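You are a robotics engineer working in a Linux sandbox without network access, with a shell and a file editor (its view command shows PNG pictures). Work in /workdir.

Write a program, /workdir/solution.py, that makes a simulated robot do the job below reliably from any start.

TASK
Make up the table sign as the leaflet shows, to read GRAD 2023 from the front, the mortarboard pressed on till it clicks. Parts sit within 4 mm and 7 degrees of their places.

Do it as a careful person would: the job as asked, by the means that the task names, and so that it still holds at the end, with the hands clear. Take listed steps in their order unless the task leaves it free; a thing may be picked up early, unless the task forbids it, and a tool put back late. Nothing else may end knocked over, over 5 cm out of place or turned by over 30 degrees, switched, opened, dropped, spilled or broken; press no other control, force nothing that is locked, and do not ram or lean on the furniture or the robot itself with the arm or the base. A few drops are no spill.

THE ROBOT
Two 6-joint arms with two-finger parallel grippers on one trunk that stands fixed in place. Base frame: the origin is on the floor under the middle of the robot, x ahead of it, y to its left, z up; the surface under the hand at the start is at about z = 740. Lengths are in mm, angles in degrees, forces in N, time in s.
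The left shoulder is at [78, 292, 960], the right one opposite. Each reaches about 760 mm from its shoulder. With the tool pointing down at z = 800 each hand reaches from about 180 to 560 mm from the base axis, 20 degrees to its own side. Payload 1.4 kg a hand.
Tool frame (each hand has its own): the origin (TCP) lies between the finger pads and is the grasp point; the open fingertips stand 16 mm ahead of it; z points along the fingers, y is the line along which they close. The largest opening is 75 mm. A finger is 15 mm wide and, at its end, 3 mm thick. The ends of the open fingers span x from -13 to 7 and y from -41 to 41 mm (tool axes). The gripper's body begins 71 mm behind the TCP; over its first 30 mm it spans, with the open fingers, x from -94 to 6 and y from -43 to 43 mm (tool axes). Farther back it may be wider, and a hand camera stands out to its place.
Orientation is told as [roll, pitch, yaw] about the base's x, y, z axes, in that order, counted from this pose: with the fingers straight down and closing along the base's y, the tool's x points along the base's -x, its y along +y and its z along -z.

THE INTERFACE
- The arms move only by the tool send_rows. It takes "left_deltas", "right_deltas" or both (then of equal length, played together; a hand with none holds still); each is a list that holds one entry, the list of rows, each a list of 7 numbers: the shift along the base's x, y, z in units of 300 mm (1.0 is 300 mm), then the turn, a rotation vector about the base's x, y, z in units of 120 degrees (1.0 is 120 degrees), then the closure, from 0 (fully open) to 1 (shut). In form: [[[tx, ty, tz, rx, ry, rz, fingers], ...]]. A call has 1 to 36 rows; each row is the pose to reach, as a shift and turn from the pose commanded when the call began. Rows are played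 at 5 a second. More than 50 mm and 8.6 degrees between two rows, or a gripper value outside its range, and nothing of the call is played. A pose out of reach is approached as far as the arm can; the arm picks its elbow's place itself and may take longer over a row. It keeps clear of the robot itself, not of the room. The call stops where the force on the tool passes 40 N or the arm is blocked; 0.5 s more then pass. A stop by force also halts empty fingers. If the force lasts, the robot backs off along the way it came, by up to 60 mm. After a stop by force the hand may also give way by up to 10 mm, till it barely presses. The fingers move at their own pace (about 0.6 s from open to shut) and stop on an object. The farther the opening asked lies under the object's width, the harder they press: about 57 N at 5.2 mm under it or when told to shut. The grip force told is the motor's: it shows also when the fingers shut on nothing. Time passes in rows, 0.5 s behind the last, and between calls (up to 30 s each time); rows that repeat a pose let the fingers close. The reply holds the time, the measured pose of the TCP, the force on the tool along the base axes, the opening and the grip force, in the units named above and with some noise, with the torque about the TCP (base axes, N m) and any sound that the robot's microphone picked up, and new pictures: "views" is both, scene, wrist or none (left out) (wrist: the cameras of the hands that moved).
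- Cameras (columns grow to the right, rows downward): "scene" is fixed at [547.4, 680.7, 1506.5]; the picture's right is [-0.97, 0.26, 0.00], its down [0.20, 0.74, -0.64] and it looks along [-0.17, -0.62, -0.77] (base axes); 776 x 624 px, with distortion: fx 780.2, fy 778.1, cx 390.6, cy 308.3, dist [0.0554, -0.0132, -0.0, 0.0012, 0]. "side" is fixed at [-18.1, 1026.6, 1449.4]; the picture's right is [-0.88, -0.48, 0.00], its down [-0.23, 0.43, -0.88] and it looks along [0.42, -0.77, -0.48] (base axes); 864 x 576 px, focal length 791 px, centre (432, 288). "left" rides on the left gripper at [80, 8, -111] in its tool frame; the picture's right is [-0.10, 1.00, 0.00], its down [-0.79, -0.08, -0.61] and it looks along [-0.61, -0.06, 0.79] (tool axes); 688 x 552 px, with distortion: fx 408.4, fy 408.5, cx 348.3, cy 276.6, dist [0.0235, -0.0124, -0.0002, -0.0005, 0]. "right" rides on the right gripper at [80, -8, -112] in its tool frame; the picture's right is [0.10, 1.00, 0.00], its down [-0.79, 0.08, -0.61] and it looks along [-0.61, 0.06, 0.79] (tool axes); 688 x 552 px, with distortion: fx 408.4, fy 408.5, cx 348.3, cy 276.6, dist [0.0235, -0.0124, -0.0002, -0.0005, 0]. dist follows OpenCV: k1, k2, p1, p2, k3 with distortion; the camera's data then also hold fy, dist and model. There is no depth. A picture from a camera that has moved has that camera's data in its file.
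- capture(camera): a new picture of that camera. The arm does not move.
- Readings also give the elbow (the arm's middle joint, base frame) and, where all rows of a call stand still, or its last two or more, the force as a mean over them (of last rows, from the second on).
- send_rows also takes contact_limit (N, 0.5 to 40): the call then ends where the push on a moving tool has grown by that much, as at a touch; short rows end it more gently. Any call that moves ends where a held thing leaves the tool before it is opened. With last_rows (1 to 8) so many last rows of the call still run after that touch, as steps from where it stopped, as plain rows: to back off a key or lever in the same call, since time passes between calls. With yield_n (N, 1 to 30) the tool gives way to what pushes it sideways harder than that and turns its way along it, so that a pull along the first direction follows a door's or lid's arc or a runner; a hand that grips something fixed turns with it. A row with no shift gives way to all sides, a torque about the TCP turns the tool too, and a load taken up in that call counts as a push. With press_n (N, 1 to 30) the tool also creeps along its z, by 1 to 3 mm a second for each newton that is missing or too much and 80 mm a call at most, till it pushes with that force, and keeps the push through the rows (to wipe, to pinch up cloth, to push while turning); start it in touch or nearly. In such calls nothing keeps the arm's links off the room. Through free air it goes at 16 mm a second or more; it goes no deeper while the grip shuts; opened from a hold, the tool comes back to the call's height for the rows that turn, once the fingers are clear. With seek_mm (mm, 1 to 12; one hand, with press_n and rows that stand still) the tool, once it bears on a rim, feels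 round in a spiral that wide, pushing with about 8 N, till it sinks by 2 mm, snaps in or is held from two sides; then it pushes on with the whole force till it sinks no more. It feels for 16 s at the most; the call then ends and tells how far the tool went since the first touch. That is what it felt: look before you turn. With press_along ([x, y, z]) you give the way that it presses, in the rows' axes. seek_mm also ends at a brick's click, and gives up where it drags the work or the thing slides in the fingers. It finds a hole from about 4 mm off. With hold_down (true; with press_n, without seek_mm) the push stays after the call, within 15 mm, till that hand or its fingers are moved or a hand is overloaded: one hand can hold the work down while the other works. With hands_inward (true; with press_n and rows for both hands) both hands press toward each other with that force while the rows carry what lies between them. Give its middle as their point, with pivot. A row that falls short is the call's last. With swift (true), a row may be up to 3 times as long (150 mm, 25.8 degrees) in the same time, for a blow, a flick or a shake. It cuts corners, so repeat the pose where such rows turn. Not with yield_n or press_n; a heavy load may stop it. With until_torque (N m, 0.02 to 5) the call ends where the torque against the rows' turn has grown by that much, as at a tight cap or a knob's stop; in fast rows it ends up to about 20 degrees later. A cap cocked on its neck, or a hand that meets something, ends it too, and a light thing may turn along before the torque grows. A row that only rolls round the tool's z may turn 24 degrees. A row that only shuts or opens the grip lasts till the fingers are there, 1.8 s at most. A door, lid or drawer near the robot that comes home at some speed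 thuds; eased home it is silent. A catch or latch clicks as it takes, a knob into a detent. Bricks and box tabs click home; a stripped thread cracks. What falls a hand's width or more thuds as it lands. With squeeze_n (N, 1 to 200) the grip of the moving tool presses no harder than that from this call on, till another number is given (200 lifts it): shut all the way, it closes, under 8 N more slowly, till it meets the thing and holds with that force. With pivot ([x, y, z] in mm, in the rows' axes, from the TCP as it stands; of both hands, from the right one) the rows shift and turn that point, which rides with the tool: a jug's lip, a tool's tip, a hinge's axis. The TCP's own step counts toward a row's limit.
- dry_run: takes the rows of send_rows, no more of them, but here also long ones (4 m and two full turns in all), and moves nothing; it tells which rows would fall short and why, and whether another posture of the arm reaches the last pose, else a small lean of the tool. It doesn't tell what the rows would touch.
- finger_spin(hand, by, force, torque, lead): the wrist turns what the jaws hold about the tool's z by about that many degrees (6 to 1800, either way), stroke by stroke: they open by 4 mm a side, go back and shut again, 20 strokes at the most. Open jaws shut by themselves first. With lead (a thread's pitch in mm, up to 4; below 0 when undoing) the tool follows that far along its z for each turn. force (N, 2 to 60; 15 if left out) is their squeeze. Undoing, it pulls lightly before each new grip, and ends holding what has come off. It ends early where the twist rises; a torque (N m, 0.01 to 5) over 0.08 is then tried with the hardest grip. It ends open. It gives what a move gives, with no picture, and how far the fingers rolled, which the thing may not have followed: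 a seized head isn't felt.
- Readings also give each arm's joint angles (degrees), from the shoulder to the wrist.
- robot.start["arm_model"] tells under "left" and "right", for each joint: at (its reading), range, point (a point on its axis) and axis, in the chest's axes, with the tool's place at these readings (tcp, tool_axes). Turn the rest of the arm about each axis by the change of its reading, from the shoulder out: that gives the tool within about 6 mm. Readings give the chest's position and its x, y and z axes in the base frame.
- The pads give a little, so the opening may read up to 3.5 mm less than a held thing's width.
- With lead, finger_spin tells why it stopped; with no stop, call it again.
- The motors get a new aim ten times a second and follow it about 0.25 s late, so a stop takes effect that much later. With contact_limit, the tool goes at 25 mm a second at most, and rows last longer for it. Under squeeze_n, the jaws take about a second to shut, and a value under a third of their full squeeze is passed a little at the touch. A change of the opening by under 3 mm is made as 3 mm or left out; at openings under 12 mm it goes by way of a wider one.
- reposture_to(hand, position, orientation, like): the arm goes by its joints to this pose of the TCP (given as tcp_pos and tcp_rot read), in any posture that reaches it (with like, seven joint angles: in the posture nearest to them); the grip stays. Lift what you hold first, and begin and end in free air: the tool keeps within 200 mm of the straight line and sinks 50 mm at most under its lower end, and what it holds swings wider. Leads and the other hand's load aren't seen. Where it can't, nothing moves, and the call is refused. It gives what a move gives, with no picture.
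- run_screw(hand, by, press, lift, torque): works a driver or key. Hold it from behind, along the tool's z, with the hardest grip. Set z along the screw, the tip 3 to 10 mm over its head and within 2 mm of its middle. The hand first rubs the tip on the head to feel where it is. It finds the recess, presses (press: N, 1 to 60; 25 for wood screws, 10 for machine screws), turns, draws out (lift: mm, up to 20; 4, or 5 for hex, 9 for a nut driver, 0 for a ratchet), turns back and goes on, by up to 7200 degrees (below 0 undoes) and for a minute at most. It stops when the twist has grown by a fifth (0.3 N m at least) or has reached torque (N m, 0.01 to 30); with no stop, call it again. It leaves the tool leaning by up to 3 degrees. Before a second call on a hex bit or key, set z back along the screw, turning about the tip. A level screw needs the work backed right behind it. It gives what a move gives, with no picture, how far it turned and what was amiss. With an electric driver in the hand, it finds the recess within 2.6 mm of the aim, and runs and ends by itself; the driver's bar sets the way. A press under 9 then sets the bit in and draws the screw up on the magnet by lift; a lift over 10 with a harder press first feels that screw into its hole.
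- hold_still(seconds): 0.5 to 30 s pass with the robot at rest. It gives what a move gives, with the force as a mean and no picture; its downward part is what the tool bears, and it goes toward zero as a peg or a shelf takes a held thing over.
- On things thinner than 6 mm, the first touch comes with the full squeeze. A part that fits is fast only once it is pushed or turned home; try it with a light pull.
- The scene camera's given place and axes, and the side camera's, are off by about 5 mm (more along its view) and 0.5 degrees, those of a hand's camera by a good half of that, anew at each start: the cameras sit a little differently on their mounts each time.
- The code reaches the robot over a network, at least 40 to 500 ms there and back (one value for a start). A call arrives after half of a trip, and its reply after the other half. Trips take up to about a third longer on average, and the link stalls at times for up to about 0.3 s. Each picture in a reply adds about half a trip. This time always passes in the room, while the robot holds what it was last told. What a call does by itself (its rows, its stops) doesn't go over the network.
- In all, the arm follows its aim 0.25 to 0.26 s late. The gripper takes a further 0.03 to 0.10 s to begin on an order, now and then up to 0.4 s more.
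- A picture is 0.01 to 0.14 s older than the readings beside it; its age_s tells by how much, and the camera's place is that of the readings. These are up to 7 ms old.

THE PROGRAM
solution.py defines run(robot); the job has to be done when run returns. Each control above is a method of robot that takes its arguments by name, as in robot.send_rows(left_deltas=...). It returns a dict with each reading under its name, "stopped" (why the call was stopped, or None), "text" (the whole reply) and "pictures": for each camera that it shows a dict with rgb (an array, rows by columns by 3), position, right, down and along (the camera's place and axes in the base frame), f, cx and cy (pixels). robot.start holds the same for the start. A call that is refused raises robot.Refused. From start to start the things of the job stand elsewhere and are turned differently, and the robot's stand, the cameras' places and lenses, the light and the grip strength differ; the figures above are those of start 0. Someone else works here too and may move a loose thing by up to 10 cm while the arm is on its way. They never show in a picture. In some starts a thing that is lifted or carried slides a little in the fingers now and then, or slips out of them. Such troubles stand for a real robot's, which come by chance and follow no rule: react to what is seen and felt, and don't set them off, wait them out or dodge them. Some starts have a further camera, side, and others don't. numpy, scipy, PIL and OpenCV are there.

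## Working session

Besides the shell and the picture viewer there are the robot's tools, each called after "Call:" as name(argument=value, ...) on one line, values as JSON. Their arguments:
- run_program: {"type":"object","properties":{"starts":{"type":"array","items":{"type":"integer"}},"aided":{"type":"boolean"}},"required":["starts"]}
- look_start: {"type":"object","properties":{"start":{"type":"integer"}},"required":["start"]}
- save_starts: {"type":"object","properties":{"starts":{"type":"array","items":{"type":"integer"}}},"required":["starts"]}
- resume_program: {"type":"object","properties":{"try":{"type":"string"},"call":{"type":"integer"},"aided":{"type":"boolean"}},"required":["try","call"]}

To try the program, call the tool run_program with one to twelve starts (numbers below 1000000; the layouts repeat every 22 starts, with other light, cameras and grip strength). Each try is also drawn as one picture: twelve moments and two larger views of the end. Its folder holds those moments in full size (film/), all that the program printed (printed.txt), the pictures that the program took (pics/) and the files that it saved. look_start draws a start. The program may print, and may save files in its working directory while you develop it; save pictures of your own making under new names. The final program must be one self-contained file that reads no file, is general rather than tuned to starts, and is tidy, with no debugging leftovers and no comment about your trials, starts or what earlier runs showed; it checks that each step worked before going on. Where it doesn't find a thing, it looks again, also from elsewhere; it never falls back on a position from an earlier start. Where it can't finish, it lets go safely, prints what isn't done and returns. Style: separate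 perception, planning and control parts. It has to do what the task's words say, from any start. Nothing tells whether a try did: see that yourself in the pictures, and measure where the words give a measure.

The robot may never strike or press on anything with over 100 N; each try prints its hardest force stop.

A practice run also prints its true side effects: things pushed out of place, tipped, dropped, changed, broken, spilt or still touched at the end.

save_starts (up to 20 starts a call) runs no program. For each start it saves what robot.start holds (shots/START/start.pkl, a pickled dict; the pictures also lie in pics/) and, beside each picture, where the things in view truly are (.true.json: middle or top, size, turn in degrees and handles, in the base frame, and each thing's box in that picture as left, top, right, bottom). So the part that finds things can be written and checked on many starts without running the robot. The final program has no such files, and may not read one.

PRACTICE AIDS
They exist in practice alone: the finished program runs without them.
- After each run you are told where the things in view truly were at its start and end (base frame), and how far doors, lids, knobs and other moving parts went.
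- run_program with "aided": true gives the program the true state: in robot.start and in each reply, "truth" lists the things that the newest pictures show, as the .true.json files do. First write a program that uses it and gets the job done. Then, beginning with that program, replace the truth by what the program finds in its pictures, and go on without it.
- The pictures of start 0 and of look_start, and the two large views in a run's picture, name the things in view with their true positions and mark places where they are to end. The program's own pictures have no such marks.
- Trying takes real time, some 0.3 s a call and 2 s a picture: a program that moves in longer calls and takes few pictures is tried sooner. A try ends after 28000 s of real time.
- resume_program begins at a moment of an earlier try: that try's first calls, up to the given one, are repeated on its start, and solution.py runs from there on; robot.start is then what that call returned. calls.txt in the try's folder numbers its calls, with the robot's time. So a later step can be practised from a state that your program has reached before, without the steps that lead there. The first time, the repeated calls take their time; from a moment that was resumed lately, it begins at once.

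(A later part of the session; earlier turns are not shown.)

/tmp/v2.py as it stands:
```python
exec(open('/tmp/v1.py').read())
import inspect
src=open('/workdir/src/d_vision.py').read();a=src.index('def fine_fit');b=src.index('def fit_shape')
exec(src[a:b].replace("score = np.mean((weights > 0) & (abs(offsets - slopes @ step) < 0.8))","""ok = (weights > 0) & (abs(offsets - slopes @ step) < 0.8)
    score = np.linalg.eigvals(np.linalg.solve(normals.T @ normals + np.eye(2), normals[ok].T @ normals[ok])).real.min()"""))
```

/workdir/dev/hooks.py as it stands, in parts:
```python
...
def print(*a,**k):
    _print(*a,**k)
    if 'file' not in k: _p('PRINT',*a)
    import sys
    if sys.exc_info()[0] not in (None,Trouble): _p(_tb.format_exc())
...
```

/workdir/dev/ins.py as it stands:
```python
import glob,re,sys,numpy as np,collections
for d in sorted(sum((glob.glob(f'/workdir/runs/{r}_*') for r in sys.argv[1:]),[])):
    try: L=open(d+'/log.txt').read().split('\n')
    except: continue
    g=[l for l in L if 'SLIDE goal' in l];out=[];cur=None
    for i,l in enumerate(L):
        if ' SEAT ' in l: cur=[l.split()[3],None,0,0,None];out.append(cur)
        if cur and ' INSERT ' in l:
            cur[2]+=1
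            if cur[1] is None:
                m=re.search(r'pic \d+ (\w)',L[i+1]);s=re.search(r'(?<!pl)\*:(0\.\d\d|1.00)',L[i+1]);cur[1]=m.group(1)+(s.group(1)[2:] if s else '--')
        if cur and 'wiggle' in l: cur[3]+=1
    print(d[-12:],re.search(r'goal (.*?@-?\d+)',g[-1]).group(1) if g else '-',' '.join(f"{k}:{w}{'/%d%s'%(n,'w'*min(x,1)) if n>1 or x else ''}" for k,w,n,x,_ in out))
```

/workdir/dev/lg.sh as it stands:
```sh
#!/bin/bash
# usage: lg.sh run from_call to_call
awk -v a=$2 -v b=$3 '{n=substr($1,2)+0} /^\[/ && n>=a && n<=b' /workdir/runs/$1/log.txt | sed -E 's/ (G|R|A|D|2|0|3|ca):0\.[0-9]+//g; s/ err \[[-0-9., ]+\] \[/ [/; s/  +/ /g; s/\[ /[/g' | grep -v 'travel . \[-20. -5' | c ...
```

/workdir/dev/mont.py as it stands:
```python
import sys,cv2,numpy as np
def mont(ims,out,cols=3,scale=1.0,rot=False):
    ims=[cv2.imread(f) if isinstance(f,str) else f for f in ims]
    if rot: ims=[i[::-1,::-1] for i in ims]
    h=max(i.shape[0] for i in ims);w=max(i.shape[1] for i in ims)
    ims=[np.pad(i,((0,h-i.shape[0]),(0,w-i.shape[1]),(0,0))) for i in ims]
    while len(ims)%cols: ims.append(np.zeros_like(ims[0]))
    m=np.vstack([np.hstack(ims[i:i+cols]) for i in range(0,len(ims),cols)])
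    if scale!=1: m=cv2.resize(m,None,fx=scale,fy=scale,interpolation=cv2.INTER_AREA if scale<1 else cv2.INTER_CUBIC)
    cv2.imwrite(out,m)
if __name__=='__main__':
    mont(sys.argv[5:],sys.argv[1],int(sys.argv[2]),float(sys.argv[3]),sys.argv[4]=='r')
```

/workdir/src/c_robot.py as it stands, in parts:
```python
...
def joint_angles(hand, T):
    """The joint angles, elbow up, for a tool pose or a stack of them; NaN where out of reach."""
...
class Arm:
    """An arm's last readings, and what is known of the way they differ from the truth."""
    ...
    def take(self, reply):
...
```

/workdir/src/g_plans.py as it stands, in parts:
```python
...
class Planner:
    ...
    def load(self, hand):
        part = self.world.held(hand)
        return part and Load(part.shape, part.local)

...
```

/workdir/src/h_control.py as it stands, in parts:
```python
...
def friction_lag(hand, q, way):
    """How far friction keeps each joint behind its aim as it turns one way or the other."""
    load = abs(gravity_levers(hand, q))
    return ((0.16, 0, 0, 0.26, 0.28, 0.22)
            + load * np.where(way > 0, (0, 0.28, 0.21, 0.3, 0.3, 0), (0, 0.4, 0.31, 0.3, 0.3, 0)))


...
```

```bash
cd /workdir && dev/lg.sh 028_start218 170 275 190
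```

```text
[170 362] pic 71 left pl:0.88 0.1s
[171 362] pic 72 right 0.1s
[171 362] COME_DOWN D left x[0, -5, 8]z[0.0, 0.87, 0.5]c-1o74 m82
[172 371] travel l [3. 58. 58. 32. 86. -8.] [634.7 267.6 817.5]
[173 371] pic 73 scene pl:0.89 0.2s
[174 371] pic 74 left D*:0.80 D[672.2 258.5 747.9]@-101 0.1s
[174 371] confirm D True
[175 374] glide l 37.8 err [0.4 0.8 1.7 -0. -0.4 0. ] F [0.2 0.9 1.6] w 74.1
[176 374] pic 75 left D*:0.79 D[672.2 258.5 747.9]@-101 0.1s
[177 377] glide l 21.8 err [-4.6 0.3 -2.2 0.1 0.9 -0. ] F [-2.5 1.3 4. ] w 74.1
[178 378] glide l 5.1 err [1.1 -0.6 -1.4 -0.1 -0.2 -0. ] F [-2.3 0. 1.5] w 74.1
[179 380] glide l 1.9 err [-1.3 0.2 -1.5 0.2 0.2 -0.1] F [4.6 0.2 -1.5] w 74.1
[180 382] glide l 2.0 err [2.3 -0.9 1.9 -0.1 -0.5 -0.1] F [2. -0.2 -1.6] w 74.1
[181 383] glide l 3.1 err [-2.2 -0.4 -2.4 -0. 0.3 0.1] F [0.9 0.4 1.6] w 74.1
[182 385] glide l 3.3 err [-1.3 -0.5 -0. -0. 0.3 -0.1] F [-4.7 0.2 -0.1] w 74.1
[183 387] grip l 52.0 51.2 True moved [0.2 -0. 0.2 -0. -0. -0. ]
[184 389] glide l 55.0 err [-1.6 0. -2.8 0. 0.5 0. ] F [0.2 0.1 -0.7] w 51.2
[185 389] pic 76 left D*:0.81 Dheld[-0.7 -0.2 -0.2 -0.3 0.4 -0.2] 0.1s
[185 389] HAND_OVER D y[3, 0, 70]z[0.34, -0.0, -0.94]c-1o30 m32
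[186 395] travel l [49. 45. 96. -48. 89. -72.] [515.8 -161.5 945. ]
[187 395] pic 77 left D*:0.78 Dheld[-0.8 -0.1 -0.1 -0.2 0.3 -0.2] 0.1s
[188 401] travel r [-18. 42. 74. 79. 33. 92.] [495.3 -281.1 983.7]
[189 401] pic 78 right D*:0.93 pl:0.83 Dheld[-0.8 -0.1 -0.4 -0.1 0.3 -0.2] 0.2s
[190 401] pic 79 left D*:0.73 Dheld[-0.8 -0.1 -0.1 -0.1 0.2 -0.2] 0.1s
[191 404] glide r 24.2 err [1.4 -0.7 -0.6 -0.3 0. -0.1] F [2.3 -2.2 -0.2] w 30.4
[192 404] pic 80 right D*:0.95 pl:0.86 Dheld[-0.8 -0.1 -0.1 -0.1 0.3 -0.2] 0.2s
[193 407] glide r 28.3 err [-0.3 0.3 0.1 0.2 0.1 -0.1] F [2.5 -2. -0.8] w 30.4
[194 409] grip r 16.0 15.5 True moved [-0.7 0.2 0.5 0. -0. 0.2]
[196 413] glide l 50.0 err [0.8 -1.3 3.1 -0.4 -0.4 0.1] F [1.8 -1.8 -1.8] w 74.1
[197 413] pic 81 left D*:0.85 Dheld[0.1 0.4 0.7 -1.2 -0.1 0.2] 0.1s
[198 413] pic 82 right D*:0.97 pl:0.83 Dheld[0.1 1. 0.1 -1. 0.2 0.2] 0.3s
[198 413] SEAT D 3
[201 432] travel r [61. 42. 58. 67. 76. -48.] [267.6 122.5 926.2]
[202 432] pic 83 right pl*:0.90 | MISS Dseat[-2.7 -0.1 45.2 -0. 0.3 -0.1] 0.1s
[202 432] WATCH_FACE left D
[202 432] INSERT D 3 
[203 432] pic 84 scene pl*:0.85 | MISS Dseat[-2.7 -0.1 45.2 -0. 0.3 -0.1] 0.2s
[204 432] pic 85 right pl*:0.87 | MISS Dseat[-2.6 -0.1 45.3 -0. 0.3 -0.1] 0.2s
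[204 432] PRINT Trouble: the D isn't where it should be
[204 432] SEAT D 3
[205 436] travel r [61. 42. 58. 67. 76. -48.] [266.8 121.8 926.5]
[206 436] pic 86 right pl*:0.87 D*:0.65 Dseat[-1.2 1.3 46.1 0.2 1.3 -0.3] 0.2s
[206 436] WATCH_FACE left D
[206 436] INSERT D 3 
[207 436] pic 87 scene pl*:0.86 | MISS Dseat[-1.2 1.3 46.1 0.2 1.3 -0.3] 0.2s
[208 436] pic 88 right pl*:0.89 | MISS Dseat[-1.1 1.3 46. 0.2 1.4 -0.3] 0.1s
[208 436] PRINT Trouble: the D isn't where it should be
[208 436] SEAT D 3
[209 440] travel r [61. 41. 60. 66. 75. -49.] [266.2 121.5 923.2]
[210 440] pic 89 right pl*:0.89 | MISS Dseat[0.2 2.3 43. 0.1 0.4 0.1] 0.1s
[210 440] WATCH_FACE left D
[210 440] INSERT D 3 
[211 440] pic 90 scene pl*:0.85 | MISS Dseat[0.2 2.3 43. 0.1 0.4 0.1] 0.2s
[212 440] pic 91 right pl*:0.89 D*:0.66 Dseat[0.5 2.2 43.1 0. -0.1 0.1] 0.2s
[213 444] glide r 22.2 err [0.8 -0.8 1.2 -0.1 -0.1 0. ] F [-0.6 0.7 0.6] w 15.3
[214 444] pic 92 right pl*:0.98 | MISS Dseat[-1.6 -0.4 21.7 -0. 0.1 0. ] 0.2s
[215 447] glide r 3.6 err [0.9 -1.4 -0.9 -0.1 -0. -0.1] F [0.5 -0.7 0.5] w 15.3
[216 448] glide r 1.9 err [-0.4 -1.8 -2.2 -0.4 0.3 -0.1] F [-1. -3.2 -1.4] w 15.3
[217 450] glide r 2.8 err [0.6 -0.3 0.1 -0.1 0. 0. ] F [-1.1 -0.6 -1.9] w 15.3
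[218 452] glide r 12.7 err [0.2 1.6 10.6 0.8 -0.5 -0.2] F [2.4 2.2 7.8] w 15.3
[219 458] wiggle r moved [-0.2 3.7 -1.9 0.8 -0.2 0.2] F [-0.7 -2.3 3.7]
[220 459] glide r 9.8 err [-2. 0.1 -7.2 -0.4 0.1 0.2] F [-2.5 -3.2 -0.3] w 15.3
[220 459] INSERT D 3 
[221 459] pic 93 scene pl*:0.87 | MISS Dseat[0.3 2.1 15.8 0.2 0.3 0.2] 0.2s
[222 459] pic 94 right pl*:0.92 D*:0.91 Dseat[1.1 3. 14.1 -0.1 -0.2 0.7] 0.2s
[223 462] glide r 7.7 err [-1.2 -0.2 -3. -0.6 0.3 0.1] F [-1.7 -2.6 -1.2] w 15.3
[224 464] glide r 3.2 err [0.4 -0.9 -3.4 -0.4 0.3 -0.1] F [0.6 2. -0.6] w 15.3
[225 466] glide r 3.5 err [0.9 -1.2 1.4 0.2 -0.3 0.1] F [2.4 3.2 0.1] w 15.3
[226 466] pic 95 right pl*:0.97 D*:0.94 Dseat[-2.3 -2.2 22.5 -0.8 0.1 0.3] 0.2s
[227 468] glide r 4.7 err [1.1 0.3 3.6 0.5 -0.3 -0. ] F [-1.6 -2.2 0. ] w 15.3
[228 469] glide r 3.8 err [-0.3 -1.8 -3.8 -0.6 0.4 -0. ] F [-0.5 -0.7 -0.7] w 15.3
[229 471] glide r 4.2 err [-0.3 -1.7 -4.3 -0.6 0.4 -0.1] F [1.9 1.8 -1.3] w 15.3
[230 473] glide r 4.7 err [0.5 -0.3 0.8 0. -0.2 0.1] F [0.1 -1.2 -1.9] w 15.3
[231 475] glide r 13.3 err [0.4 0.9 8. 0.2 -0.3 -0. ] F [1.8 2.4 5.4] w 15.3
[232 480] wiggle r moved [-0.4 0.4 -1.1 0.5 -0. -0.1] F [0.7 -0.1 4.4]
[233 482] glide r 10.2 err [-1.7 -1.9 -7.5 -0.8 0.5 0.2] F [-2.7 -3.5 -1. ] w 15.3
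[233 482] INSERT D 3 
[234 482] pic 96 scene pl*:0.86 | MISS Dseat[-2. 3.2 15.5 0.7 0.5 0.2] 0.2s
[235 482] pic 97 right pl*:0.94 D*:0.86 Dseat[-3. 2.9 15.4 0.7 0.7 0.1] 0.2s
[236 485] glide r 6.3 err [1.5 2.4 -0.1 0.4 -0.2 0. ] F [1.1 0.9 -0.8] w 15.3
[237 487] glide r 2.9 err [-0.7 -2.8 0.1 -0.4 -0. 0. ] F [0.6 0.1 -0.6] w 15.3
[238 488] glide r 2.9 err [-0.4 0.1 1. 0.1 0.1 -0.2] F [-2.3 -2.4 -0.8] w 15.3
[239 488] pic 98 right pl*:0.98 D*:0.94 Dseat[0.1 0.4 22.1 0. -0.1 -0.3] 0.2s
[240 491] glide r 3.7 err [1.8 0.9 2.5 0.2 -0.2 -0.1] F [1.7 1.8 -0.5] w 15.3
[241 492] glide r 3.2 err [0.2 -1.5 -2. -0.2 0.1 -0. ] F [2.5 3.4 0. ] w 15.3
[242 494] glide r 2.5 err [-0.5 -2.5 -1.3 -0.5 0.3 0. ] F [0.3 -1. -1.8] w 15.3
[243 496] glide r 2.9 err [1. 2.1 1.6 0.4 -0.4 -0. ] F [2.4 1.9 -0.4] w 15.3
[244 497] glide r 2.8 err [-1.6 -1.3 -2.6 -0.3 0.3 0.1] F [0.9 0.9 0.2] w 15.3
[245 499] glide r 3.3 err [-1.9 -2.3 -0.7 -0.6 0.3 0.1] F [-1.9 -3. -1.9] w 15.3
[246 501] glide r 12.1 err [-1.1 -1.2 7.5 -0.2 0.3 -0.1] F [1.7 3. 6.2] w 15.3
[247 507] wiggle r moved [0.7 2.7 -2. 0.9 -0.2 -0.4] F [-0.8 -0.4 3.4]
[248 508] glide r 11.6 err [-1. -2.7 -7.4 -0.8 0.1 0.1] F [-2.7 -3.8 -0.6] w 15.3
[248 508] INSERT D 3 
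[249 508] pic 99 scene pl*:0.85 | MISS Dseat[-3.2 2.4 15.5 0.4 0.7 0.1] 0.2s
[250 508] pic 100 right pl*:0.91 D*:0.89 Dseat[-5.3 2.9 15.9 0.4 2.9 0.3] 0.2s
[251 511] glide r 5.8 err [-1.7 -2.1 -4.4 -0.8 0.2 0.3] F [1.6 1.7 -1.9] w 15.3
[252 513] glide r 5.2 err [-0.1 0.1 0.5 0.2 -0.1 0. ] F [-0.2 -0.2 -1.7] w 15.3
[253 513] pic 101 right pl*:0.96 D*:0.74 Dseat[-0.1 -0.3 21.8 -0.1 -0. -0.2] 0.2s
[254 515] glide r 3.5 err [0.9 1.6 3.6 0.5 -0.5 -0.2] F [-1.9 -1.6 -0.9] w 15.3
[255 517] glide r 4.0 err [0.1 -0.7 -1.5 -0.3 0.3 0.3] F [-2.4 -1.4 -1.4] w 15.3
[256 518] glide r 1.6 err [-0.3 -1.4 -3.5 -0.2 0.3 0.1] F [2.1 3.4 -0.3] w 15.3
[257 520] glide r 3.7 err [0.3 -2.4 -2.1 -0.3 0. -0.1] F [0.3 1.5 -1.9] w 15.3
[258 522] glide r 3.2 err [-0.4 -1.5 -0.5 -0.1 0.3 -0. ] F [-1.8 -2.6 -1.6] w 15.3
[259 523] glide r 1.6 err [1.3 1.6 1.4 0.3 -0.1 -0.1] F [-2.6 -3.6 -1.1] w 15.3
[260 525] glide r 14.0 err [0.1 0.3 7.3 0.6 -0.3 -0.2] F [2.3 2.1 6.7] w 15.3
[261 531] wiggle r moved [0.2 0.9 -0.2 0.2 -0. 0.1] F [-0.3 -0.7 4.1]
[262 533] glide r 10.1 err [-1. -2.1 -8.3 -0.9 0.6 -0.1] F [-1.3 -3.7 -1.3] w 15.3
[262 533] INSERT D 3 
[263 533] pic 102 scene pl*:0.85 | MISS Dseat[-2.5 2.8 14.7 0.8 0.6 -0.1] 0.2s
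[264 533] pic 103 right pl*:0.95 D*:0.80 Dseat[-2.5 3. 14.3 1.2 0.6 -0.3] 0.2s
[265 536] glide r 7.1 err [-0.6 -1.2 -3.2 -0.6 0.1 -0.1] F [1.9 2.7 -0.2] w 15.3
[266 537] glide r 3.4 err [-0. 0.9 1.2 0.3 -0.2 0.3] F [1.1 3.1 -0.6] w 15.3
[267 537] pic 104 right pl*:1.00 D*:0.81 Dseat[1.1 -0.9 22.5 -0.4 -0.2 0.2] 0.1s
[268 540] glide r 4.1 err [0.6 0.4 1.2 0.3 -0.1 -0.2] F [-0.6 -2.2 0. ] w 15.3
[269 541] glide r 1.4 err [0.7 -0.4 0. 0. -0.1 0.1] F [-0.2 -0.2 -0.2] w 15.3
[270 543] glide r 12.5 err [0.2 -0.5 6.1 0.2 -0.2 0. ] F [0.1 -0.4 4.7] w 15.3
[271 549] wiggle r moved [-2.1 6.8 -4.7 1.1 -0. 0.3] F [-1. 1.4 3. ]
[272 551] glide r 11.6 err [-3. 7.5 7.5 1.7 -0.3 0.5] F [-2.2 -0.5 4.8] w 15.3
[274 555] glide r 55.0 err [0. -1.8 -5.9 -0.6 0.3 0. ] F [-0.6 -0.5 0. ] w 30.3
[275 555] pic 105 scene pl*:0.84 D*:0.55 Dseat[0.1 0.4 -0.9 -0.7 1.7 -0.2] 0.2s
```

```bash
cd /workdir && python3 dev/ins.py 026 028; cat src/a_geometry.py
```

```text
026_start129 [330. -20.]@96 G:r68 R:l70 A:r79 D:l65 2:l-- 0:l60 2:r69 3:r60/2w cap:l66
026_start141 [350. -20.]@-73 G:r71 R:l77 A:r84 D:l78 2:r82 0:l70/1w 2:l75 3:r66 cap:r66
026_start200 [350.  40.]@-70 G:r70 R:l67/2w A:r74 D:l80 2:r77 0:l86 2:l68 3:r65 cap:r66
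026_start201 [350. -20.]@128 G:r84 R:r80 A:r88/3w D:l82 2:l82 0:l77 2:s65 3:s--/1w cap:r79
026_start202 [370.   0.]@-172 G:r73 R:l72 A:r86 D:l76 2:s83 0:l78/1w 2:l80 3:s76 cap:s--
026_start203 [350. -20.]@131 G:r81 R:l66 A:r81/2w D:l75 2:s64/2w 0:l73 2:s71 3:r69/2w cap:l--
026_start204 - G:r79 R:l58/1w A:r75 D:l71 2:s78 0:s72 2:r83/2w 3:r67 cap:l88
026_start205 - G:l79 R:l77 A:r83 D:l78 2:l76/1w 0:l87 2:s74/2w 3:r62/2w cap:l59
026_start206 [330.  40.]@-62 G:r70 R:l76 A:r73 D:l85 2:r79 0:r75 2:l64 3:r70 cap:r67
026_start207 [350. -20.]@-72 G:r62 R:l81 A:r77 D:l83 2:r71/2w 0:l67/1w 2:l69 3:r66 cap:r59
026_start208 - G:l72/2w R:l74 A:r83 D:l78 2:l81/1w 0:l79/1w 2:s-- 3:r67/1w cap:l60
026_start209 [330.  40.]@-65 G:r75 R:l-- R:l82 A:r87 D:l87 2:r81/2w 0:l71 2:l70 3:r70 cap:s67
028_start210 [350.  20.]@40 G:r83 R:l60 A:r81 D:l70 2:s74 0:s68/2w 2:r80 3:r75 cap:r55
028_start211 [330. -80.]@113 G:r74 R:l82 A:r85/1w D:s-- D:l81/2w 2:l85 0:l82 2:r83 3:r71 cap:l72
028_start212 [350. -20.]@129 G:r75 R:l73 A:r84 D:l75 2:l77 0:l69/1w 2:r69 3:r-- cap:l--
028_start213 [330.  40.]@-59 G:r74 R:l74 A:r87 D:l85 2:r70/3w 0:l61 2:r74 3:r64 cap:r57
028_start214 [330. -60.]@113 G:r81/1w R:l80 A:r87/1w D:l83 2:l76 0:l76 2:r68/2w 3:r70/2w cap:l--
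028_start215 [370.  60.]@-179 G:r76 R:l73 A:r81/1w D:l79 2:r70/1w 0:l77 2:l80 3:r84/2w 3:s60/2w cap:s--
028_start216 [350. 100.]@-47 G:r80 R:r74 A:r80 D:r83 2:r81 0:s-- 2:r81 3:r73/2w cap:r68
028_start217 [330. -20.]@96 G:r73 R:l-- R:l61 A:r86 D:l--/2w
028_start218 [330.  40.]@111 G:r77/1w R:l80 A:r80 D:s-- D:s-- D:s--/5w 2:l73 0:l79 2:r79 3:r70 cap:l57
028_start219 [330.  40.]@-65 G:r80 R:r72 A:r85 D:l84 2:r79 0:l66 2:l56/3w 3:r63 cap:r61/1w
028_start220 [350.  40.]@47 G:r79 R:l74 A:r82 D:l86 2:s72/2w 0:s74/2w 2:r83 3:r80/1w cap:r73
028_start221 [330. 100.]@120 G:r74 R:l77 A:r65/2w D:l79 2:l73 0:l74 2:r-- 2:r79 3:r58 cap:r77
"""Make up the GRAD 2023 table sign.

If need be, the plinth is first slid to where the hands reach all its seats. Each character is
picked up, passed to the other hand, which takes it by its faces, and stood in its slot. The
mortarboard is set on its peg and pressed home. Every reach is guided by the hand cameras.

Lengths are in mm, angles in degrees, and a pose is a 4 x 4 matrix in the base frame.
"""
import collections
import functools
import itertools

import cv2
import numpy as np
from scipy import ndimage
from scipy.sparse import csgraph
from scipy.spatial.transform import Rotation

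# ======================================================================================
# Geometry
# ======================================================================================

HANDS = ("left", "right")
CAMERAS = ("scene", *HANDS)
TABLE_Z = 740.0
RAD = np.pi / 180
X, Y, Z = np.eye(3)


def other(hand):
    return "right" if hand == "left" else "left"


def side_of(hand):
    return 1.0 if hand == "left" else -1.0


def wrap(angle):
    return (angle + 180.0) % 360.0 - 180.0


def unit(v):
    return v / np.maximum(np.linalg.norm(v, axis=-1, keepdims=True), 1e-9)


def pose(rotation=None, position=(0.0, 0.0, 0.0)):
    T = np.eye(4)
    if rotation is not None:
        T[:3, :3] = rotation
    T[:3, 3] = position
    return T


def shift(x=0.0, y=0.0, z=0.0):
    return pose(None, (x, y, z))


def turn(vector):
    """The pose that turns by a rotation vector."""
    return pose(cv2.Rodrigues(np.asarray(vector, float) * RAD)[0])


def axis_turn(axis, angle):
    """The pose that turns about a base axis; an array of angles gives a stack of poses."""
    angle = np.asarray(angle, float) * RAD
    T = np.tile(np.eye(4), angle.shape + (1, 1))
    i, j = (axis + 1) % 3, (axis + 2) % 3
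    T[..., i, i] = T[..., j, j] = np.cos(angle)
    T[..., j, i] = np.sin(angle)
    T[..., i, j] = -T[..., j, i]
    return T


def rot_x(angle):
    return axis_turn(0, angle)


def rot_y(angle):
    return axis_turn(1, angle)


def rot_z(angle):
    return axis_turn(2, angle)


def inverse(T):
    return np.linalg.inv(T)


def apply(T, points):
    """Points moved by a pose, or by each of a stack of poses."""
    offset = T[:3, 3] if T.ndim == 2 else T[:, None, :3, 3]
    return points @ np.swapaxes(T[..., :3, :3], -1, -2) + offset


def rotation_vector(R):
    return Rotation.from_matrix(R[:3, :3]).as_rotvec() / RAD


def nudged(T, step):
    """T shifted by step[:3] and turned about its own origin by step[3:], in the outer axes."""
    return pose(turn(step[3:])[:3, :3] @ T[:3, :3], T[:3, 3] + step[:3])


def difference(T, start):
    """The step for which nudged(start, step) is T."""
    return np.r_[T[:3, 3] - start[:3, 3], rotation_vector(T[:3, :3] @ start[:3, :3].T)]


def apart(T, start):
    """The distance and the angle between two poses."""
    step = difference(T, start)
    return np.linalg.norm(step[:3]), np.linalg.norm(step[3:])


def is_near(T, start, distance, angle):
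    return bool(np.all(np.less(apart(T, start), (distance, angle))))


def between(start, end, share):
    return nudged(start, share * difference(end, start))


def heading(v):
    return np.arctan2(v[1], v[0]) / RAD


def cross_matrix(v):
    return np.array([[0, -v[2], v[1]], [v[2], 0, -v[0]], [-v[1], v[0], 0.0]])


def lever(offset):
    """Maps a step about one point to the same step about a point that lies offset from it."""
    A = np.eye(6)
    A[:3, 3:] = -cross_matrix(offset) * RAD
    return A


def in_axes(T):
    """Maps a step given in the axes of T to the outer axes."""
    return np.kron(np.eye(2), T[:3, :3])


def box_distance(points, low, high):
    gap = np.maximum(np.asarray(low) - points, points - np.asarray(high))
    return np.linalg.norm(np.maximum(gap, 0), axis=-1) + np.minimum(gap.max(axis=-1), 0)


def cylinder_distance(points, centre, radius, low, high):
    """Distance to a cylinder that stands along z."""
    radial = np.hypot(points[..., 0] - centre[0], points[..., 1] - centre[1])
    return box_distance(np.stack([radial, points[..., 2]], -1), (-radius, low), (radius, high))


def rod_distance(points, start, end, radius):
    axis = np.subtract(end, start)
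    share = np.clip((points - start) @ axis / max(axis @ axis, 1e-9), 0, 1)
    return np.linalg.norm(points - start - share[..., None] * axis, axis=-1) - radius


def lattice(low, high, step):
    """Points that fill a box from corner to corner, at most a step apart."""
    axes = [np.linspace(a, b, int(np.ceil((b - a) / step)) + 1) for a, b in zip(low, high)]
    return np.stack(np.meshgrid(*axes, indexing="ij"), -1).reshape(-1, len(axes))


def shell(low, high, step):
    """The points of a lattice that lie on the faces of its box."""
    points = lattice(low, high, step)
    return points[box_distance(points, low, high) > -1e-6]


def circle(centre, radius, corners=20):
    angles = np.arange(corners) * 2 * np.pi / corners
    return np.c_[np.cos(angles), np.sin(angles)] * radius + centre


def rectangle(x0, y0, x1, y1):
    return np.array([(x0, y0), (x1, y0), (x1, y1), (x0, y1)], float)
```

```bash
cd /workdir && ls -la /tmp/own.pkl && cat dev/t_own.py && time python3 dev/t_own2.py /tmp/v2.py 0.15 0.3
```

```text
-rw-r--r-- 1 agent agent 439821695 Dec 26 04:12 /tmp/own.pkl
"""collect own-camera pictures at the seat with a reference in-hand pose from a good watcher"""
exec(open('/workdir/dev/lib.py').read())
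import re,glob
out=[]
for d in sorted(sum((glob.glob(f'/workdir/runs/{r}_*') for r in sys.argv[1:]),[])):
    run=d.split('/')[-1];L=open(d+'/log.txt').read().split('\n')
    for i,l in enumerate(L):
        if ' INSERT ' not in l or 'cap' in l or 'WATCH_FACE' not in L[i-2]+L[i-1]: continue
        s=re.search(r'(?<!pl)\*:(0\.\d\d|1.00)',L[i+1])
        if 'scene' in L[i+1] or not s or float(s.group(1))<0.68: continue
        c=int(l[1:].split()[0]);nxt=next((x for x in L[i+3:i+9] if ' pic ' in x),None)
        w=restore(run,c);part=w.held('left') or w.held('right');hand=part.parent.hand
        catch_up(run,w,c+1);w.observe(picture_at(run,c+1,w),[w.plinth,part])
        for cc in [c+2]+([int(nxt[1:].split()[0])] if nxt else []):
            catch_up(run,w,cc);pic=picture_at(run,cc,w);w.observe(pic,[w.plinth,part])
            if not part.known: break
            cam=w.cameras[hand];T,cov=w.filter.predict(part,cam)
            back=inverse(cam.pose)
            out.append(dict(run=run,call=cc,kind=part.kind,pic={k:v for k,v in pic.__dict__.items() if k not in('gradients','tones')},T=T,cov=cov,cam=cam.local,local=part.local,others=[(t.kind,back@t.pose) for t in w.things if t.known and t is not part]))
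    print(run,len(out),flush=True)
pickle.dump(out,open('/tmp/own.pkl','wb'))
289 base score [0.53 0.62 0.75 0.86] base err [0.11 0.32 1.12]
slid: narrow score [0.26 0.44 0.69 0.87] narrow wrong&>0.55 0.15168539325842698
wide1 err [0.2  0.38 1.44 3.35] bad 0.07958477508650519 bad score-base [-0.13  0.    0.16  0.37] good score-narrow [-0.05  0.06  0.31]
wide3 err [0.2  0.42 1.53 3.52] bad 0.08304498269896193 bad score-base [-0.06  0.03  0.21  0.37] good score-narrow [-0.01  0.08  0.32]
[(2, 'R', 0.79, 0.81, -5.7), (6, '2', 0.61, 0.75, 2.0), (21, '2', 0.62, 0.75, 2.1), (33, '2', 0.74, 0.68, 2.8), (70, 'A', 0.78, 0.88, -3.5), (71, 'A', 0.6, 0.83, -5.1), (109, '2', 0.72, 0.81, 2.4), (110, '2', 0.79, 0.65, 2.4), (134, '0', 0.8, 0.42, 2.4), (142, 'A', 0.67, 0.75, -3.8), (144, 'D', 0.75, 0.92, 2.1), (155, 'D', 0.53, 0.9, -3.7), (156, 'D', 0.92, 0.93, -3.4), (184, 'A', 0.92, 0.87, -2.0), (198, 'D', 0.83, 0.93, 3.8), (205, '3', 0.71, 0.68, 2.9), (206, '3', 0.78, 0.81, 3.1), (225, 'R', 0.77, 0.76, -2.1), (229, 'D', 0.68, 0.91, -2.3), (230, 'D', 0.8, 0.86, -3.6), (240, 'A', 0.61, 0.63, 2.6), (243, 'R', 0.76, 0.75, -2.7), (271, 'D', 0.87, 0.9, 2.6), (272, 'D', 0.96, 0.96, 2.1)]
real	0m40.991s
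user	0m38.745s
sys	0m1.968s
```

```bash
cd /workdir && d=runs/028_start217; python3 dev/mont.py /tmp/m.png 2 0.9 n $d/o095_left.jpg $d/o096_right.jpg $d/o098_left.jpg $d/o103_left.jpg
```

```text
(no output)
```

View /tmp/m.png

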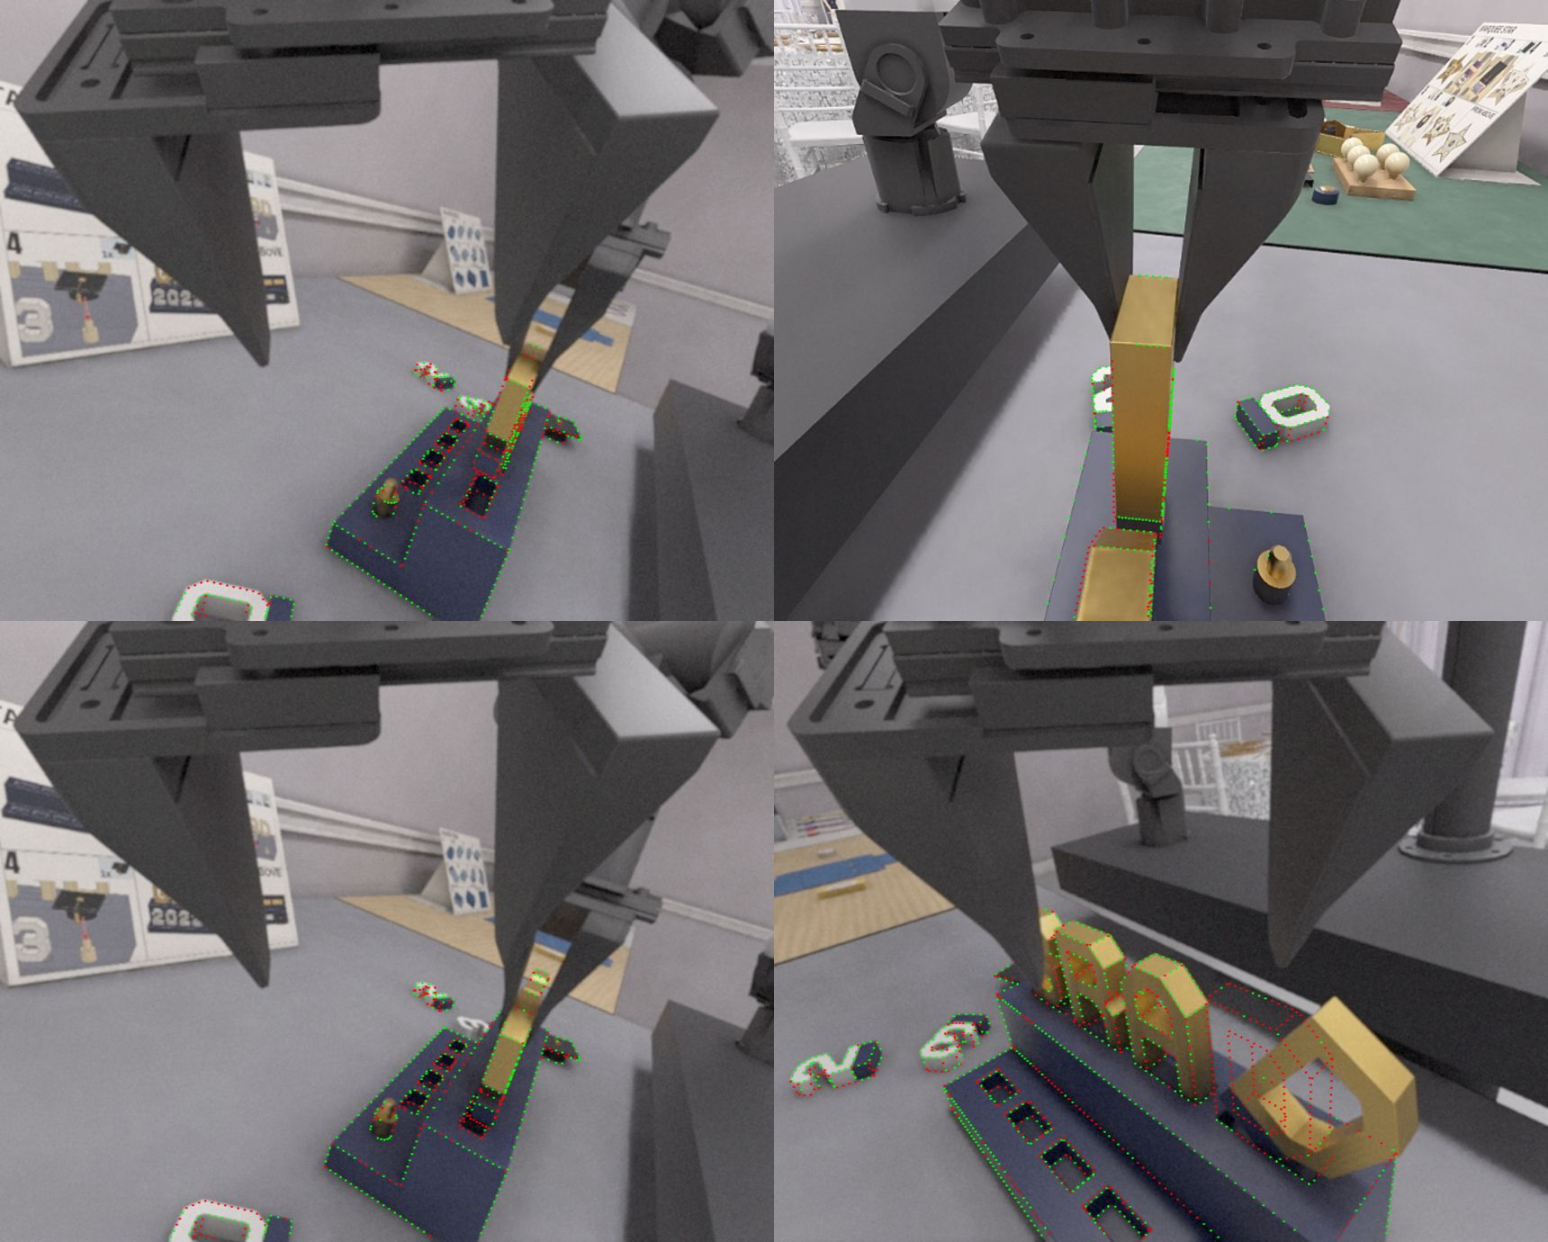

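```bash
cd /workdir && for f in runs/0[12]*_start*/log.txt; do grep -n "slipped" $f | while IFS=: read n rest; do echo "== $f $rest"; head -$((n-1)) $f | grep -E "COME_DOWN|HAND_OVER|SEAT|INSERT|LAY_DOWN|grip|travel|glide|!!" | tail -3 | cut -c1-150; done; done 2>/dev/null | head -150
```

```text
== runs/010_start1/log.txt [122 217] PRINT Trying again: the A slipped from the right hand.
[120 214]    glide r 18.7 err [-0.7 -0.   0.3  0.1 -0.1 -0.1] F [-0.7 -0.5  0.8] w 74.3
[121 215]    grip r 52.0 51.2 True moved [-0.   0.  -0.1 -0.  -0.   0. ]
[122 217]    !! send_rows stopped in row 5 (right hand): the held thing left the tool; the commanded pose is now the measured one ['stopped in row 5 (
== runs/015_start1/log.txt [85 154] PRINT Trouble: the R slipped from the left hand
[83 151]    glide l 1.8 err [-1.6 -0.5  0.1  0.1  0.5 -0. ] F [ 0.  -0.5 -1.1] w 73.6
[84 152]    grip l 52.0 51.1 True moved [ 0.5 -0.2  0.8 -0.  -0.   0. ]
[85 154]    !! send_rows stopped in row 6 (left hand): the held thing left the tool; the commanded pose is now the measured one ['stopped in row 6 (le
== runs/015_start1/log.txt [755 2052] PRINT Trouble: the 2 slipped from the left hand
[753 2049]    glide l 2.3 err [ 0.  -0.4 -1.   0.1 -0.1 -0.1] F [ 4.6 -0.2 -1.6] w 58.0
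[754 2051]    grip l 36.0 35.3 True moved [-0.6  0.6  0.   0.2 -0.  -0.1]
[755 2052]    !! send_rows stopped in row 4 (left hand): the held thing left the tool; the commanded pose is now the measured one ['stopped in row 4 (
== runs/016_start47/log.txt [411 749] PRINT Trouble: the 3 slipped from the right hand
[409 743]    glide r 55.0 err [-1.1  0.  -2.5  0.1  0.4 -0. ] F [ 0.1  0.5 -2. ] w 35.2
[410 743] HAND_OVER 3 y[-4, 0, 48]z[-0.5, -0.0, -0.87]c-1o30 m41
[411 749]    !! send_rows stopped in row 26 (right hand): the held thing left the tool; the commanded pose is now the measured one ['heard: thud', 'st
== runs/017_start55/log.txt [33 74] PRINT Trouble: the cap slipped from the right hand
[31 65]    glide r 55.0 err [-1.6 -0.9 -2.7 -0.2  0.4 -0.1] F [-0.2  0.6 -2.2] w 52.8
[32 65] LAY_DOWN cap 8 goal [330.  40.]@-65 clear [6, 8] right y[80, 30, 64]z[-0.71, -0.0, -0.71]c-1o75 m25
[33 74]    !! send_rows stopped in row 34 (right hand): the held thing left the tool; the commanded pose is now the measured one ['stopped in row 34 (
== runs/017_start63/log.txt [358 707] PRINT Trouble: the 0 slipped from the left hand
[356 698]    glide l 55.0 err [-1.6 -0.1 -2.  -0.   0.3 -0. ] F [-0.7 -0.3 -1.1] w 34.9
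[357 698] HAND_OVER 0 y[0, 0, 47]z[-0.0, -0.0, -1.0]c+0o30 m41
[358 707]    !! send_rows stopped in row 30 (left hand): the held thing left the tool; the commanded pose is now the measured one ['stopped in row 30 
== runs/022_start156/log.txt [54 104] PRINT Trouble: the G slipped from the right hand
[52 101]    glide r 1.8 err [ 0.1  1.1 -0.9  0.2 -0.2 -0. ] F [ 2.8  0.6 -0.7] w 75.0
[53 102]    grip r 52.0 51.0 True moved [ 0.1  0.2  0.1  0.1 -0.1 -0.1]
[54 104]    !! send_rows stopped in row 5 (right hand): the held thing left the tool; the commanded pose is now the measured one ['stopped in row 5 (r
== runs/022_start156/log.txt [208 359] PRINT Trouble: the D slipped from the left hand
[206 356]    glide l 2.7 err [ 0.4 -0.5 -1.6 -0.2 -0.2 -0. ] F [-2.  -0.4  1.2] w 74.0
[207 357]    grip l 52.0 51.1 True moved [ 0.2  0.2  0.   0.  -0.  -0.1]
[208 359]    !! send_rows stopped in row 6 (left hand): the held thing left the tool; the commanded pose is now the measured one ['stopped in row 6 (l
== runs/026_start200/log.txt [120 244] PRINT Trouble: the R slipped from the left hand
[118 240]    glide l 55.0 err [-3.   0.1 -4.9  0.1  1.   0. ] F [-0.7  0.2 -1.1] w 51.2
[119 240] HAND_OVER R y[-6, 0, 71]z[-0.64, -0.0, -0.77]c-1o30 m49
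[120 244]    !! send_rows stopped in row 6 (left hand): the held thing left the tool; the commanded pose is now the measured one ['stopped in row 6 (l
== runs/026_start206/log.txt [129 220] PRINT Trouble: the R slipped from the left hand
[127 217]    glide l 19.4 err [-0.9 -0.  -0.7 -0.  -0.  -0.1] F [0.5 1.  1.3] w 74.2
[128 218]    grip l 52.0 51.1 True moved [-1.8 -0.7 -1.2 -0.3  0.5 -0.1]
[129 220]    !! send_rows stopped in row 7 (left hand): the held thing left the tool; the commanded pose is now the measured one ['stopped in row 7 (l
== runs/026_start206/log.txt [231 382] PRINT Trouble: the D slipped from the left hand
[229 378]    glide l 19.7 err [-0.3 -0.1  0.1  0.1  0.2 -0.1] F [-0.1 -1.   1.3] w 62.3
[230 380]    grip l 52.0 51.1 True moved [ 0.2  0.  -0.9  0.  -0.2 -0.1]
[231 382]    !! send_rows stopped in row 7 (left hand): the held thing left the tool; the commanded pose is now the measured one ['stopped in row 7 (l
== runs/026_start206/log.txt [339 563] PRINT Trouble: the 0 slipped from the left hand
[337 557]    glide l 55.0 err [-1.9 -0.1 -3.4  0.1  0.4  0.1] F [-0.7  0.  -1.7] w 35.3
[338 557] HAND_OVER 0 y[-2, 0, 47]z[-0.17, -0.0, -0.98]c-1o30 m53
[339 563]    !! send_rows stopped in row 23 (left hand): the held thing left the tool; the commanded pose is now the measured one ['heard: thud', 'sto
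== runs/026_start206/log.txt [444 755] PRINT Trouble: the 3 slipped from the right hand
[442 750]    glide r 55.0 err [-1.8  0.5 -2.8  0.1  0.5 -0.1] F [ 0.2 -0.9 -2.8] w 34.9
[443 750] HAND_OVER 3 y[0, 0, 47]z[-0.0, -0.0, -1.0]c+0o30 m52
[444 755]    !! send_rows stopped in row 17 (right hand): the held thing left the tool; the commanded pose is now the measured one ['stopped in row 17
== runs/028_start213/log.txt [181 362] PRINT Trouble: the A slipped from the right hand
[179 358]    glide r 20.6 err [-0.4  1.2 -0.4  0.  -0.1  0. ] F [-1.1  0.4  1.3] w 73.6
[180 360]    grip r 52.0 51.3 True moved [ 0.1  0.5 -0.5  0.1 -0.1  0.3]
[181 362]    !! send_rows stopped in row 7 (right hand): the held thing left the tool; the commanded pose is now the measured one ['stopped in row 7 (
== runs/028_start220/log.txt [42 86] PRINT Trouble: the G slipped from the right hand
[40 81]    glide r 2.1 err [-0.3 -0.5  0.4 -0.1 -0.2  0. ] F [-2.3  0.6  0.9] w 74.9
[41 83]    grip r 52.0 51.1 True moved [ 2.4 -0.6  0.6 -0.  -0.3 -0. ]
[42 86]    !! send_rows stopped in row 6 (right hand): the held thing left the tool; the commanded pose is now the measured one ['stopped in row 6 (ri
== runs/028_start220/log.txt [201 383] PRINT Trouble: the D slipped from the left hand
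[199 379]    glide l 20.6 err [-0.8 -1.2  0.5  0.  -0.  -0.1] F [-1.6 -0.5  1.5] w 73.8
[200 380]    grip l 52.0 51.1 True moved [ 0.1  0.  -0.2  0.1 -0.1 -0.2]
[201 383]    !! send_rows stopped in row 7 (left hand): the held thing left the tool; the commanded pose is now the measured one ['stopped in row 7 (l
== runs/028_start221/log.txt [50 103] PRINT Trouble: the G slipped from the right hand
[48 99]    glide r 55.0 err [-2.8  1.2 -5.5  0.2  0.7  0. ] F [-0.2  0.2 -0.9] w 51.0
[49 99] HAND_OVER G y[-6, 0, 71]z[-0.64, -0.0, -0.77]c-1o30 m46
[50 103]    !! send_rows stopped in row 6 (right hand): the held thing left the tool; the commanded pose is now the measured one ['stopped in row 6 (r
```

```bash
cd /workdir && cat > dev/t_seq.py <<'E'
exec(open('/workdir/dev/lib.py').read())
run,t0,t1,hand=sys.argv[1],float(sys.argv[2]),float(sys.argv[3]),sys.argv[4]
M=pickle.load(open(f'/workdir/runs/{run}/moves.pkl','rb'))
arm=Arm(hand);pq=None
for i,(n,k,r,a) in enumerate(M[:-1]):
    arm.take(r)
    if t0<=r['clock']<=t1 and hand+'_deltas' in k:
        aim=joint_angles(hand,M[i+1][3][hand]);a0=joint_angles(hand,a[hand])
        print(f"{r['clock']:.0f} rows {len(k[hand+'_deltas'][0]):2d} daim",aim-a0,'dq',arm.q-pq,'lead',aim-arm.q)
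    pq=arm.q
    if t0<=r['clock']<=t1: q=arm.q
print(q,friction_lag(hand,q,np.ones(6)),friction_lag(hand,q,-np.ones(6)))
E
python3 dev/t_seq.py 028_start218 440 510 right
```

```text
440 rows  5 daim [-0.9  -2.44  2.73 -1.97 -0.85 -0.78] dq [-0.48 -0.97  2.28 -1.87 -0.73 -0.41] lead [-0.24 -0.82 -0.09 -0.17 -0.5  -0.29]
444 rows  5 daim [-0.11  1.98  4.35 -4.63  0.84  0.  ] dq [-0.21  0.66  3.77 -4.19  0.2  -0.16] lead [-0.13  0.5   0.5  -0.61  0.14 -0.13]
447 rows  4 daim [ 0.43  0.23  0.46 -0.71  0.    0.5 ] dq [ 0.27  0.    0.95 -0.97  0.01  0.07] lead [ 0.03  0.73  0.01 -0.35  0.13  0.31]
448 rows  4 daim [ 0.27  0.16 -0.87  0.87 -0.42  0.11] dq [ 0.1   0.33 -0.32  0.44 -0.12  0.17] lead [ 0.2   0.56 -0.54  0.08 -0.18  0.25]
450 rows  4 daim [ 0.07 -1.55 -0.15 -0.53  0.51 -0.49] dq [ 0.03 -0.1  -0.49  0.14  0.12 -0.14] lead [ 0.23 -0.89 -0.2  -0.6   0.21 -0.1 ]
452 rows  7 daim [ 0.08  1.58  3.13 -2.98  0.    0.4 ] dq [ 0.16 -0.85  2.05 -2.4   0.08  0.36] lead [ 0.16  1.54  0.87 -1.18  0.12 -0.06]
458 rows 24 daim [ 0.  0.  0.  0.  0. -0.] dq [ 0.18  0.05  0.54 -1.36 -0.14  0.09] lead [-0.02  1.49  0.33  0.18  0.27 -0.15]
459 rows  4 daim [-0.41  0.49 -3.84  4.47  0.04 -0.41] dq [-0.16  0.98 -2.12  3.41  0.19 -0.36] lead [-0.26  1.   -1.39  1.23  0.11 -0.2 ]
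462 rows  4 daim [-0.27  0.62 -2.2   1.6   0.38  0.78] dq [-0.27  1.19 -3.04  2.63  0.25  0.41] lead [-0.27  0.43 -0.55  0.2   0.24  0.17]
464 rows  4 daim [-0.13 -1.84  1.22 -0.93 -0.53 -0.  ] dq [-0.23 -0.16  0.23 -0.27 -0.09  0.02] lead [-0.17 -1.24  0.44 -0.46 -0.21  0.15]
466 rows  4 daim [ 0.42 -0.53  0.18 -0.19  0.51 -0.39] dq [ 0.16 -1.13  0.93 -0.63  0.19 -0.31] lead [ 0.09 -0.64 -0.32 -0.02  0.12  0.07]
468 rows  4 daim [ 0.12  1.92 -0.4  -0.28 -0.87  0.69] dq [ 0.12  0.33 -0.26 -0.16 -0.45  0.52] lead [ 0.09  0.96 -0.46 -0.13 -0.3   0.24]
469 rows  4 daim [ 0.12  0.48 -0.05  0.53 -0.03  0.03] dq [ 0.03  0.97 -0.12  0.47 -0.07 -0.  ] lead [ 0.18  0.48 -0.39 -0.07 -0.26  0.28]
471 rows  4 daim [ 0.05 -1.78  0.68 -0.53  0.56  0.04] dq [-0.04 -0.14  0.21 -0.23  0.01  0.1 ] lead [ 0.27 -1.16  0.08 -0.37  0.3   0.21]
473 rows  4 daim [ 0.05 -0.44 -0.63 -0.1   0.03 -0.45] dq [ 0.09 -0.58 -0.12 -0.1   0.16 -0.2 ] lead [ 0.23 -1.02 -0.44 -0.37  0.17 -0.04]
475 rows  7 daim [ 0.04  1.98  3.07 -2.69 -0.53  0.4 ] dq [ 0.08  0.16  1.13 -1.48  0.03  0.22] lead [ 0.18  0.8   1.5  -1.58 -0.39  0.15]
480 rows 24 daim [ 0.  0. -0.  0.  0.  0.] dq [-0.02 -0.55  1.1  -1.11 -0.17  0.12] lead [ 0.2   1.35  0.4  -0.47 -0.22  0.02]
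482 rows  4 daim [-0.39  0.49 -4.01  4.31  0.53 -0.41] dq [-0.25  1.06 -2.42  3.23 -0.02 -0.31] lead [ 0.06  0.78 -1.18  0.62  0.33 -0.08]
485 rows  4 daim [ 0.   -2.06 -0.13 -1.06  0.    0.41] dq [ 0.01 -0.25 -0.83 -0.46  0.    0.1 ] lead [ 0.05 -1.03 -0.48  0.01  0.33  0.23]
487 rows  4 daim [ 0.   -0.31  1.2   0.53  0.    0.04] dq [ 0.07 -0.66  0.98  0.51  0.22 -0.04] lead [-0.02 -0.67 -0.27  0.04  0.1   0.31]
488 rows  4 daim [ 0.    1.6  -0.64 -0.54 -0.6   0.06] dq [-0.05  0.33 -0.52 -0.22 -0.32  0.33] lead [ 0.03  0.59 -0.38 -0.28 -0.17  0.04]
491 rows  4 daim [ 0.23 -1.46  1.58 -0.77  0.48 -0.42] dq [ 0.13 -0.1   0.28 -0.49  0.14 -0.18] lead [ 0.13 -0.78  0.92 -0.56  0.16 -0.21]
492 rows  4 daim [ 0.13 -0.1   0.38 -0.28 -0.49  0.  ] dq [ 0.05 -0.1   1.12 -0.45 -0.1  -0.09] lead [ 0.2  -0.77  0.18 -0.4  -0.22 -0.12]
494 rows  4 daim [ 0.11  0.   -1.01  0.82  0.    0.38] dq [ 0.05  0.05 -0.18  0.48 -0.04 -0.04] lead [ 0.27 -0.82 -0.66 -0.06 -0.18  0.3 ]
496 rows  4 daim [ 0.11 -0.   -0.27 -0.53  0.5   0.13] dq [ 0.19 -0.08 -0.49 -0.66  0.27  0.2 ] lead [ 0.19 -0.74 -0.44  0.07  0.05  0.23]
497 rows  4 daim [-0.39  1.34  0.92  0.53 -0.51 -0.47] dq [-0.18  0.07  0.85  0.14 -0.26 -0.06] lead [-0.01  0.54 -0.37  0.45 -0.2  -0.19]
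499 rows  4 daim [-0.18  0.06 -0.64  0.19  0.52  0.  ] dq [-0.09  0.1  -0.57  0.83  0.09 -0.07] lead [-0.11  0.5  -0.44 -0.18  0.23 -0.11]
501 rows  7 daim [-0.07  0.28  3.05 -3.39  0.    0.4 ] dq [-0.11 -0.06  1.01 -1.41 -0.14  0.2 ] lead [-0.08  0.85  1.6  -2.17  0.37  0.09]
507 rows 24 daim [0. 0. 0. 0. 0. 0.] dq [ 0.08 -0.38  1.16 -1.87 -0.12  0.54] lead [-0.16  1.23  0.44 -0.3   0.49 -0.45]
508 rows  4 daim [-0.12  0.54 -4.46  4.42  0.25 -0.77] dq [-0.14  0.91 -2.5   3.3   0.52 -0.92] lead [-0.13  0.86 -1.52  0.81  0.22 -0.29]
[ 60.97  42.92  62.92  63.04  75.71 -48.11] [0.16 0.64 0.29 0.29 0.3  0.22] [0.16 0.91 0.42 0.29 0.3  0.22]
```

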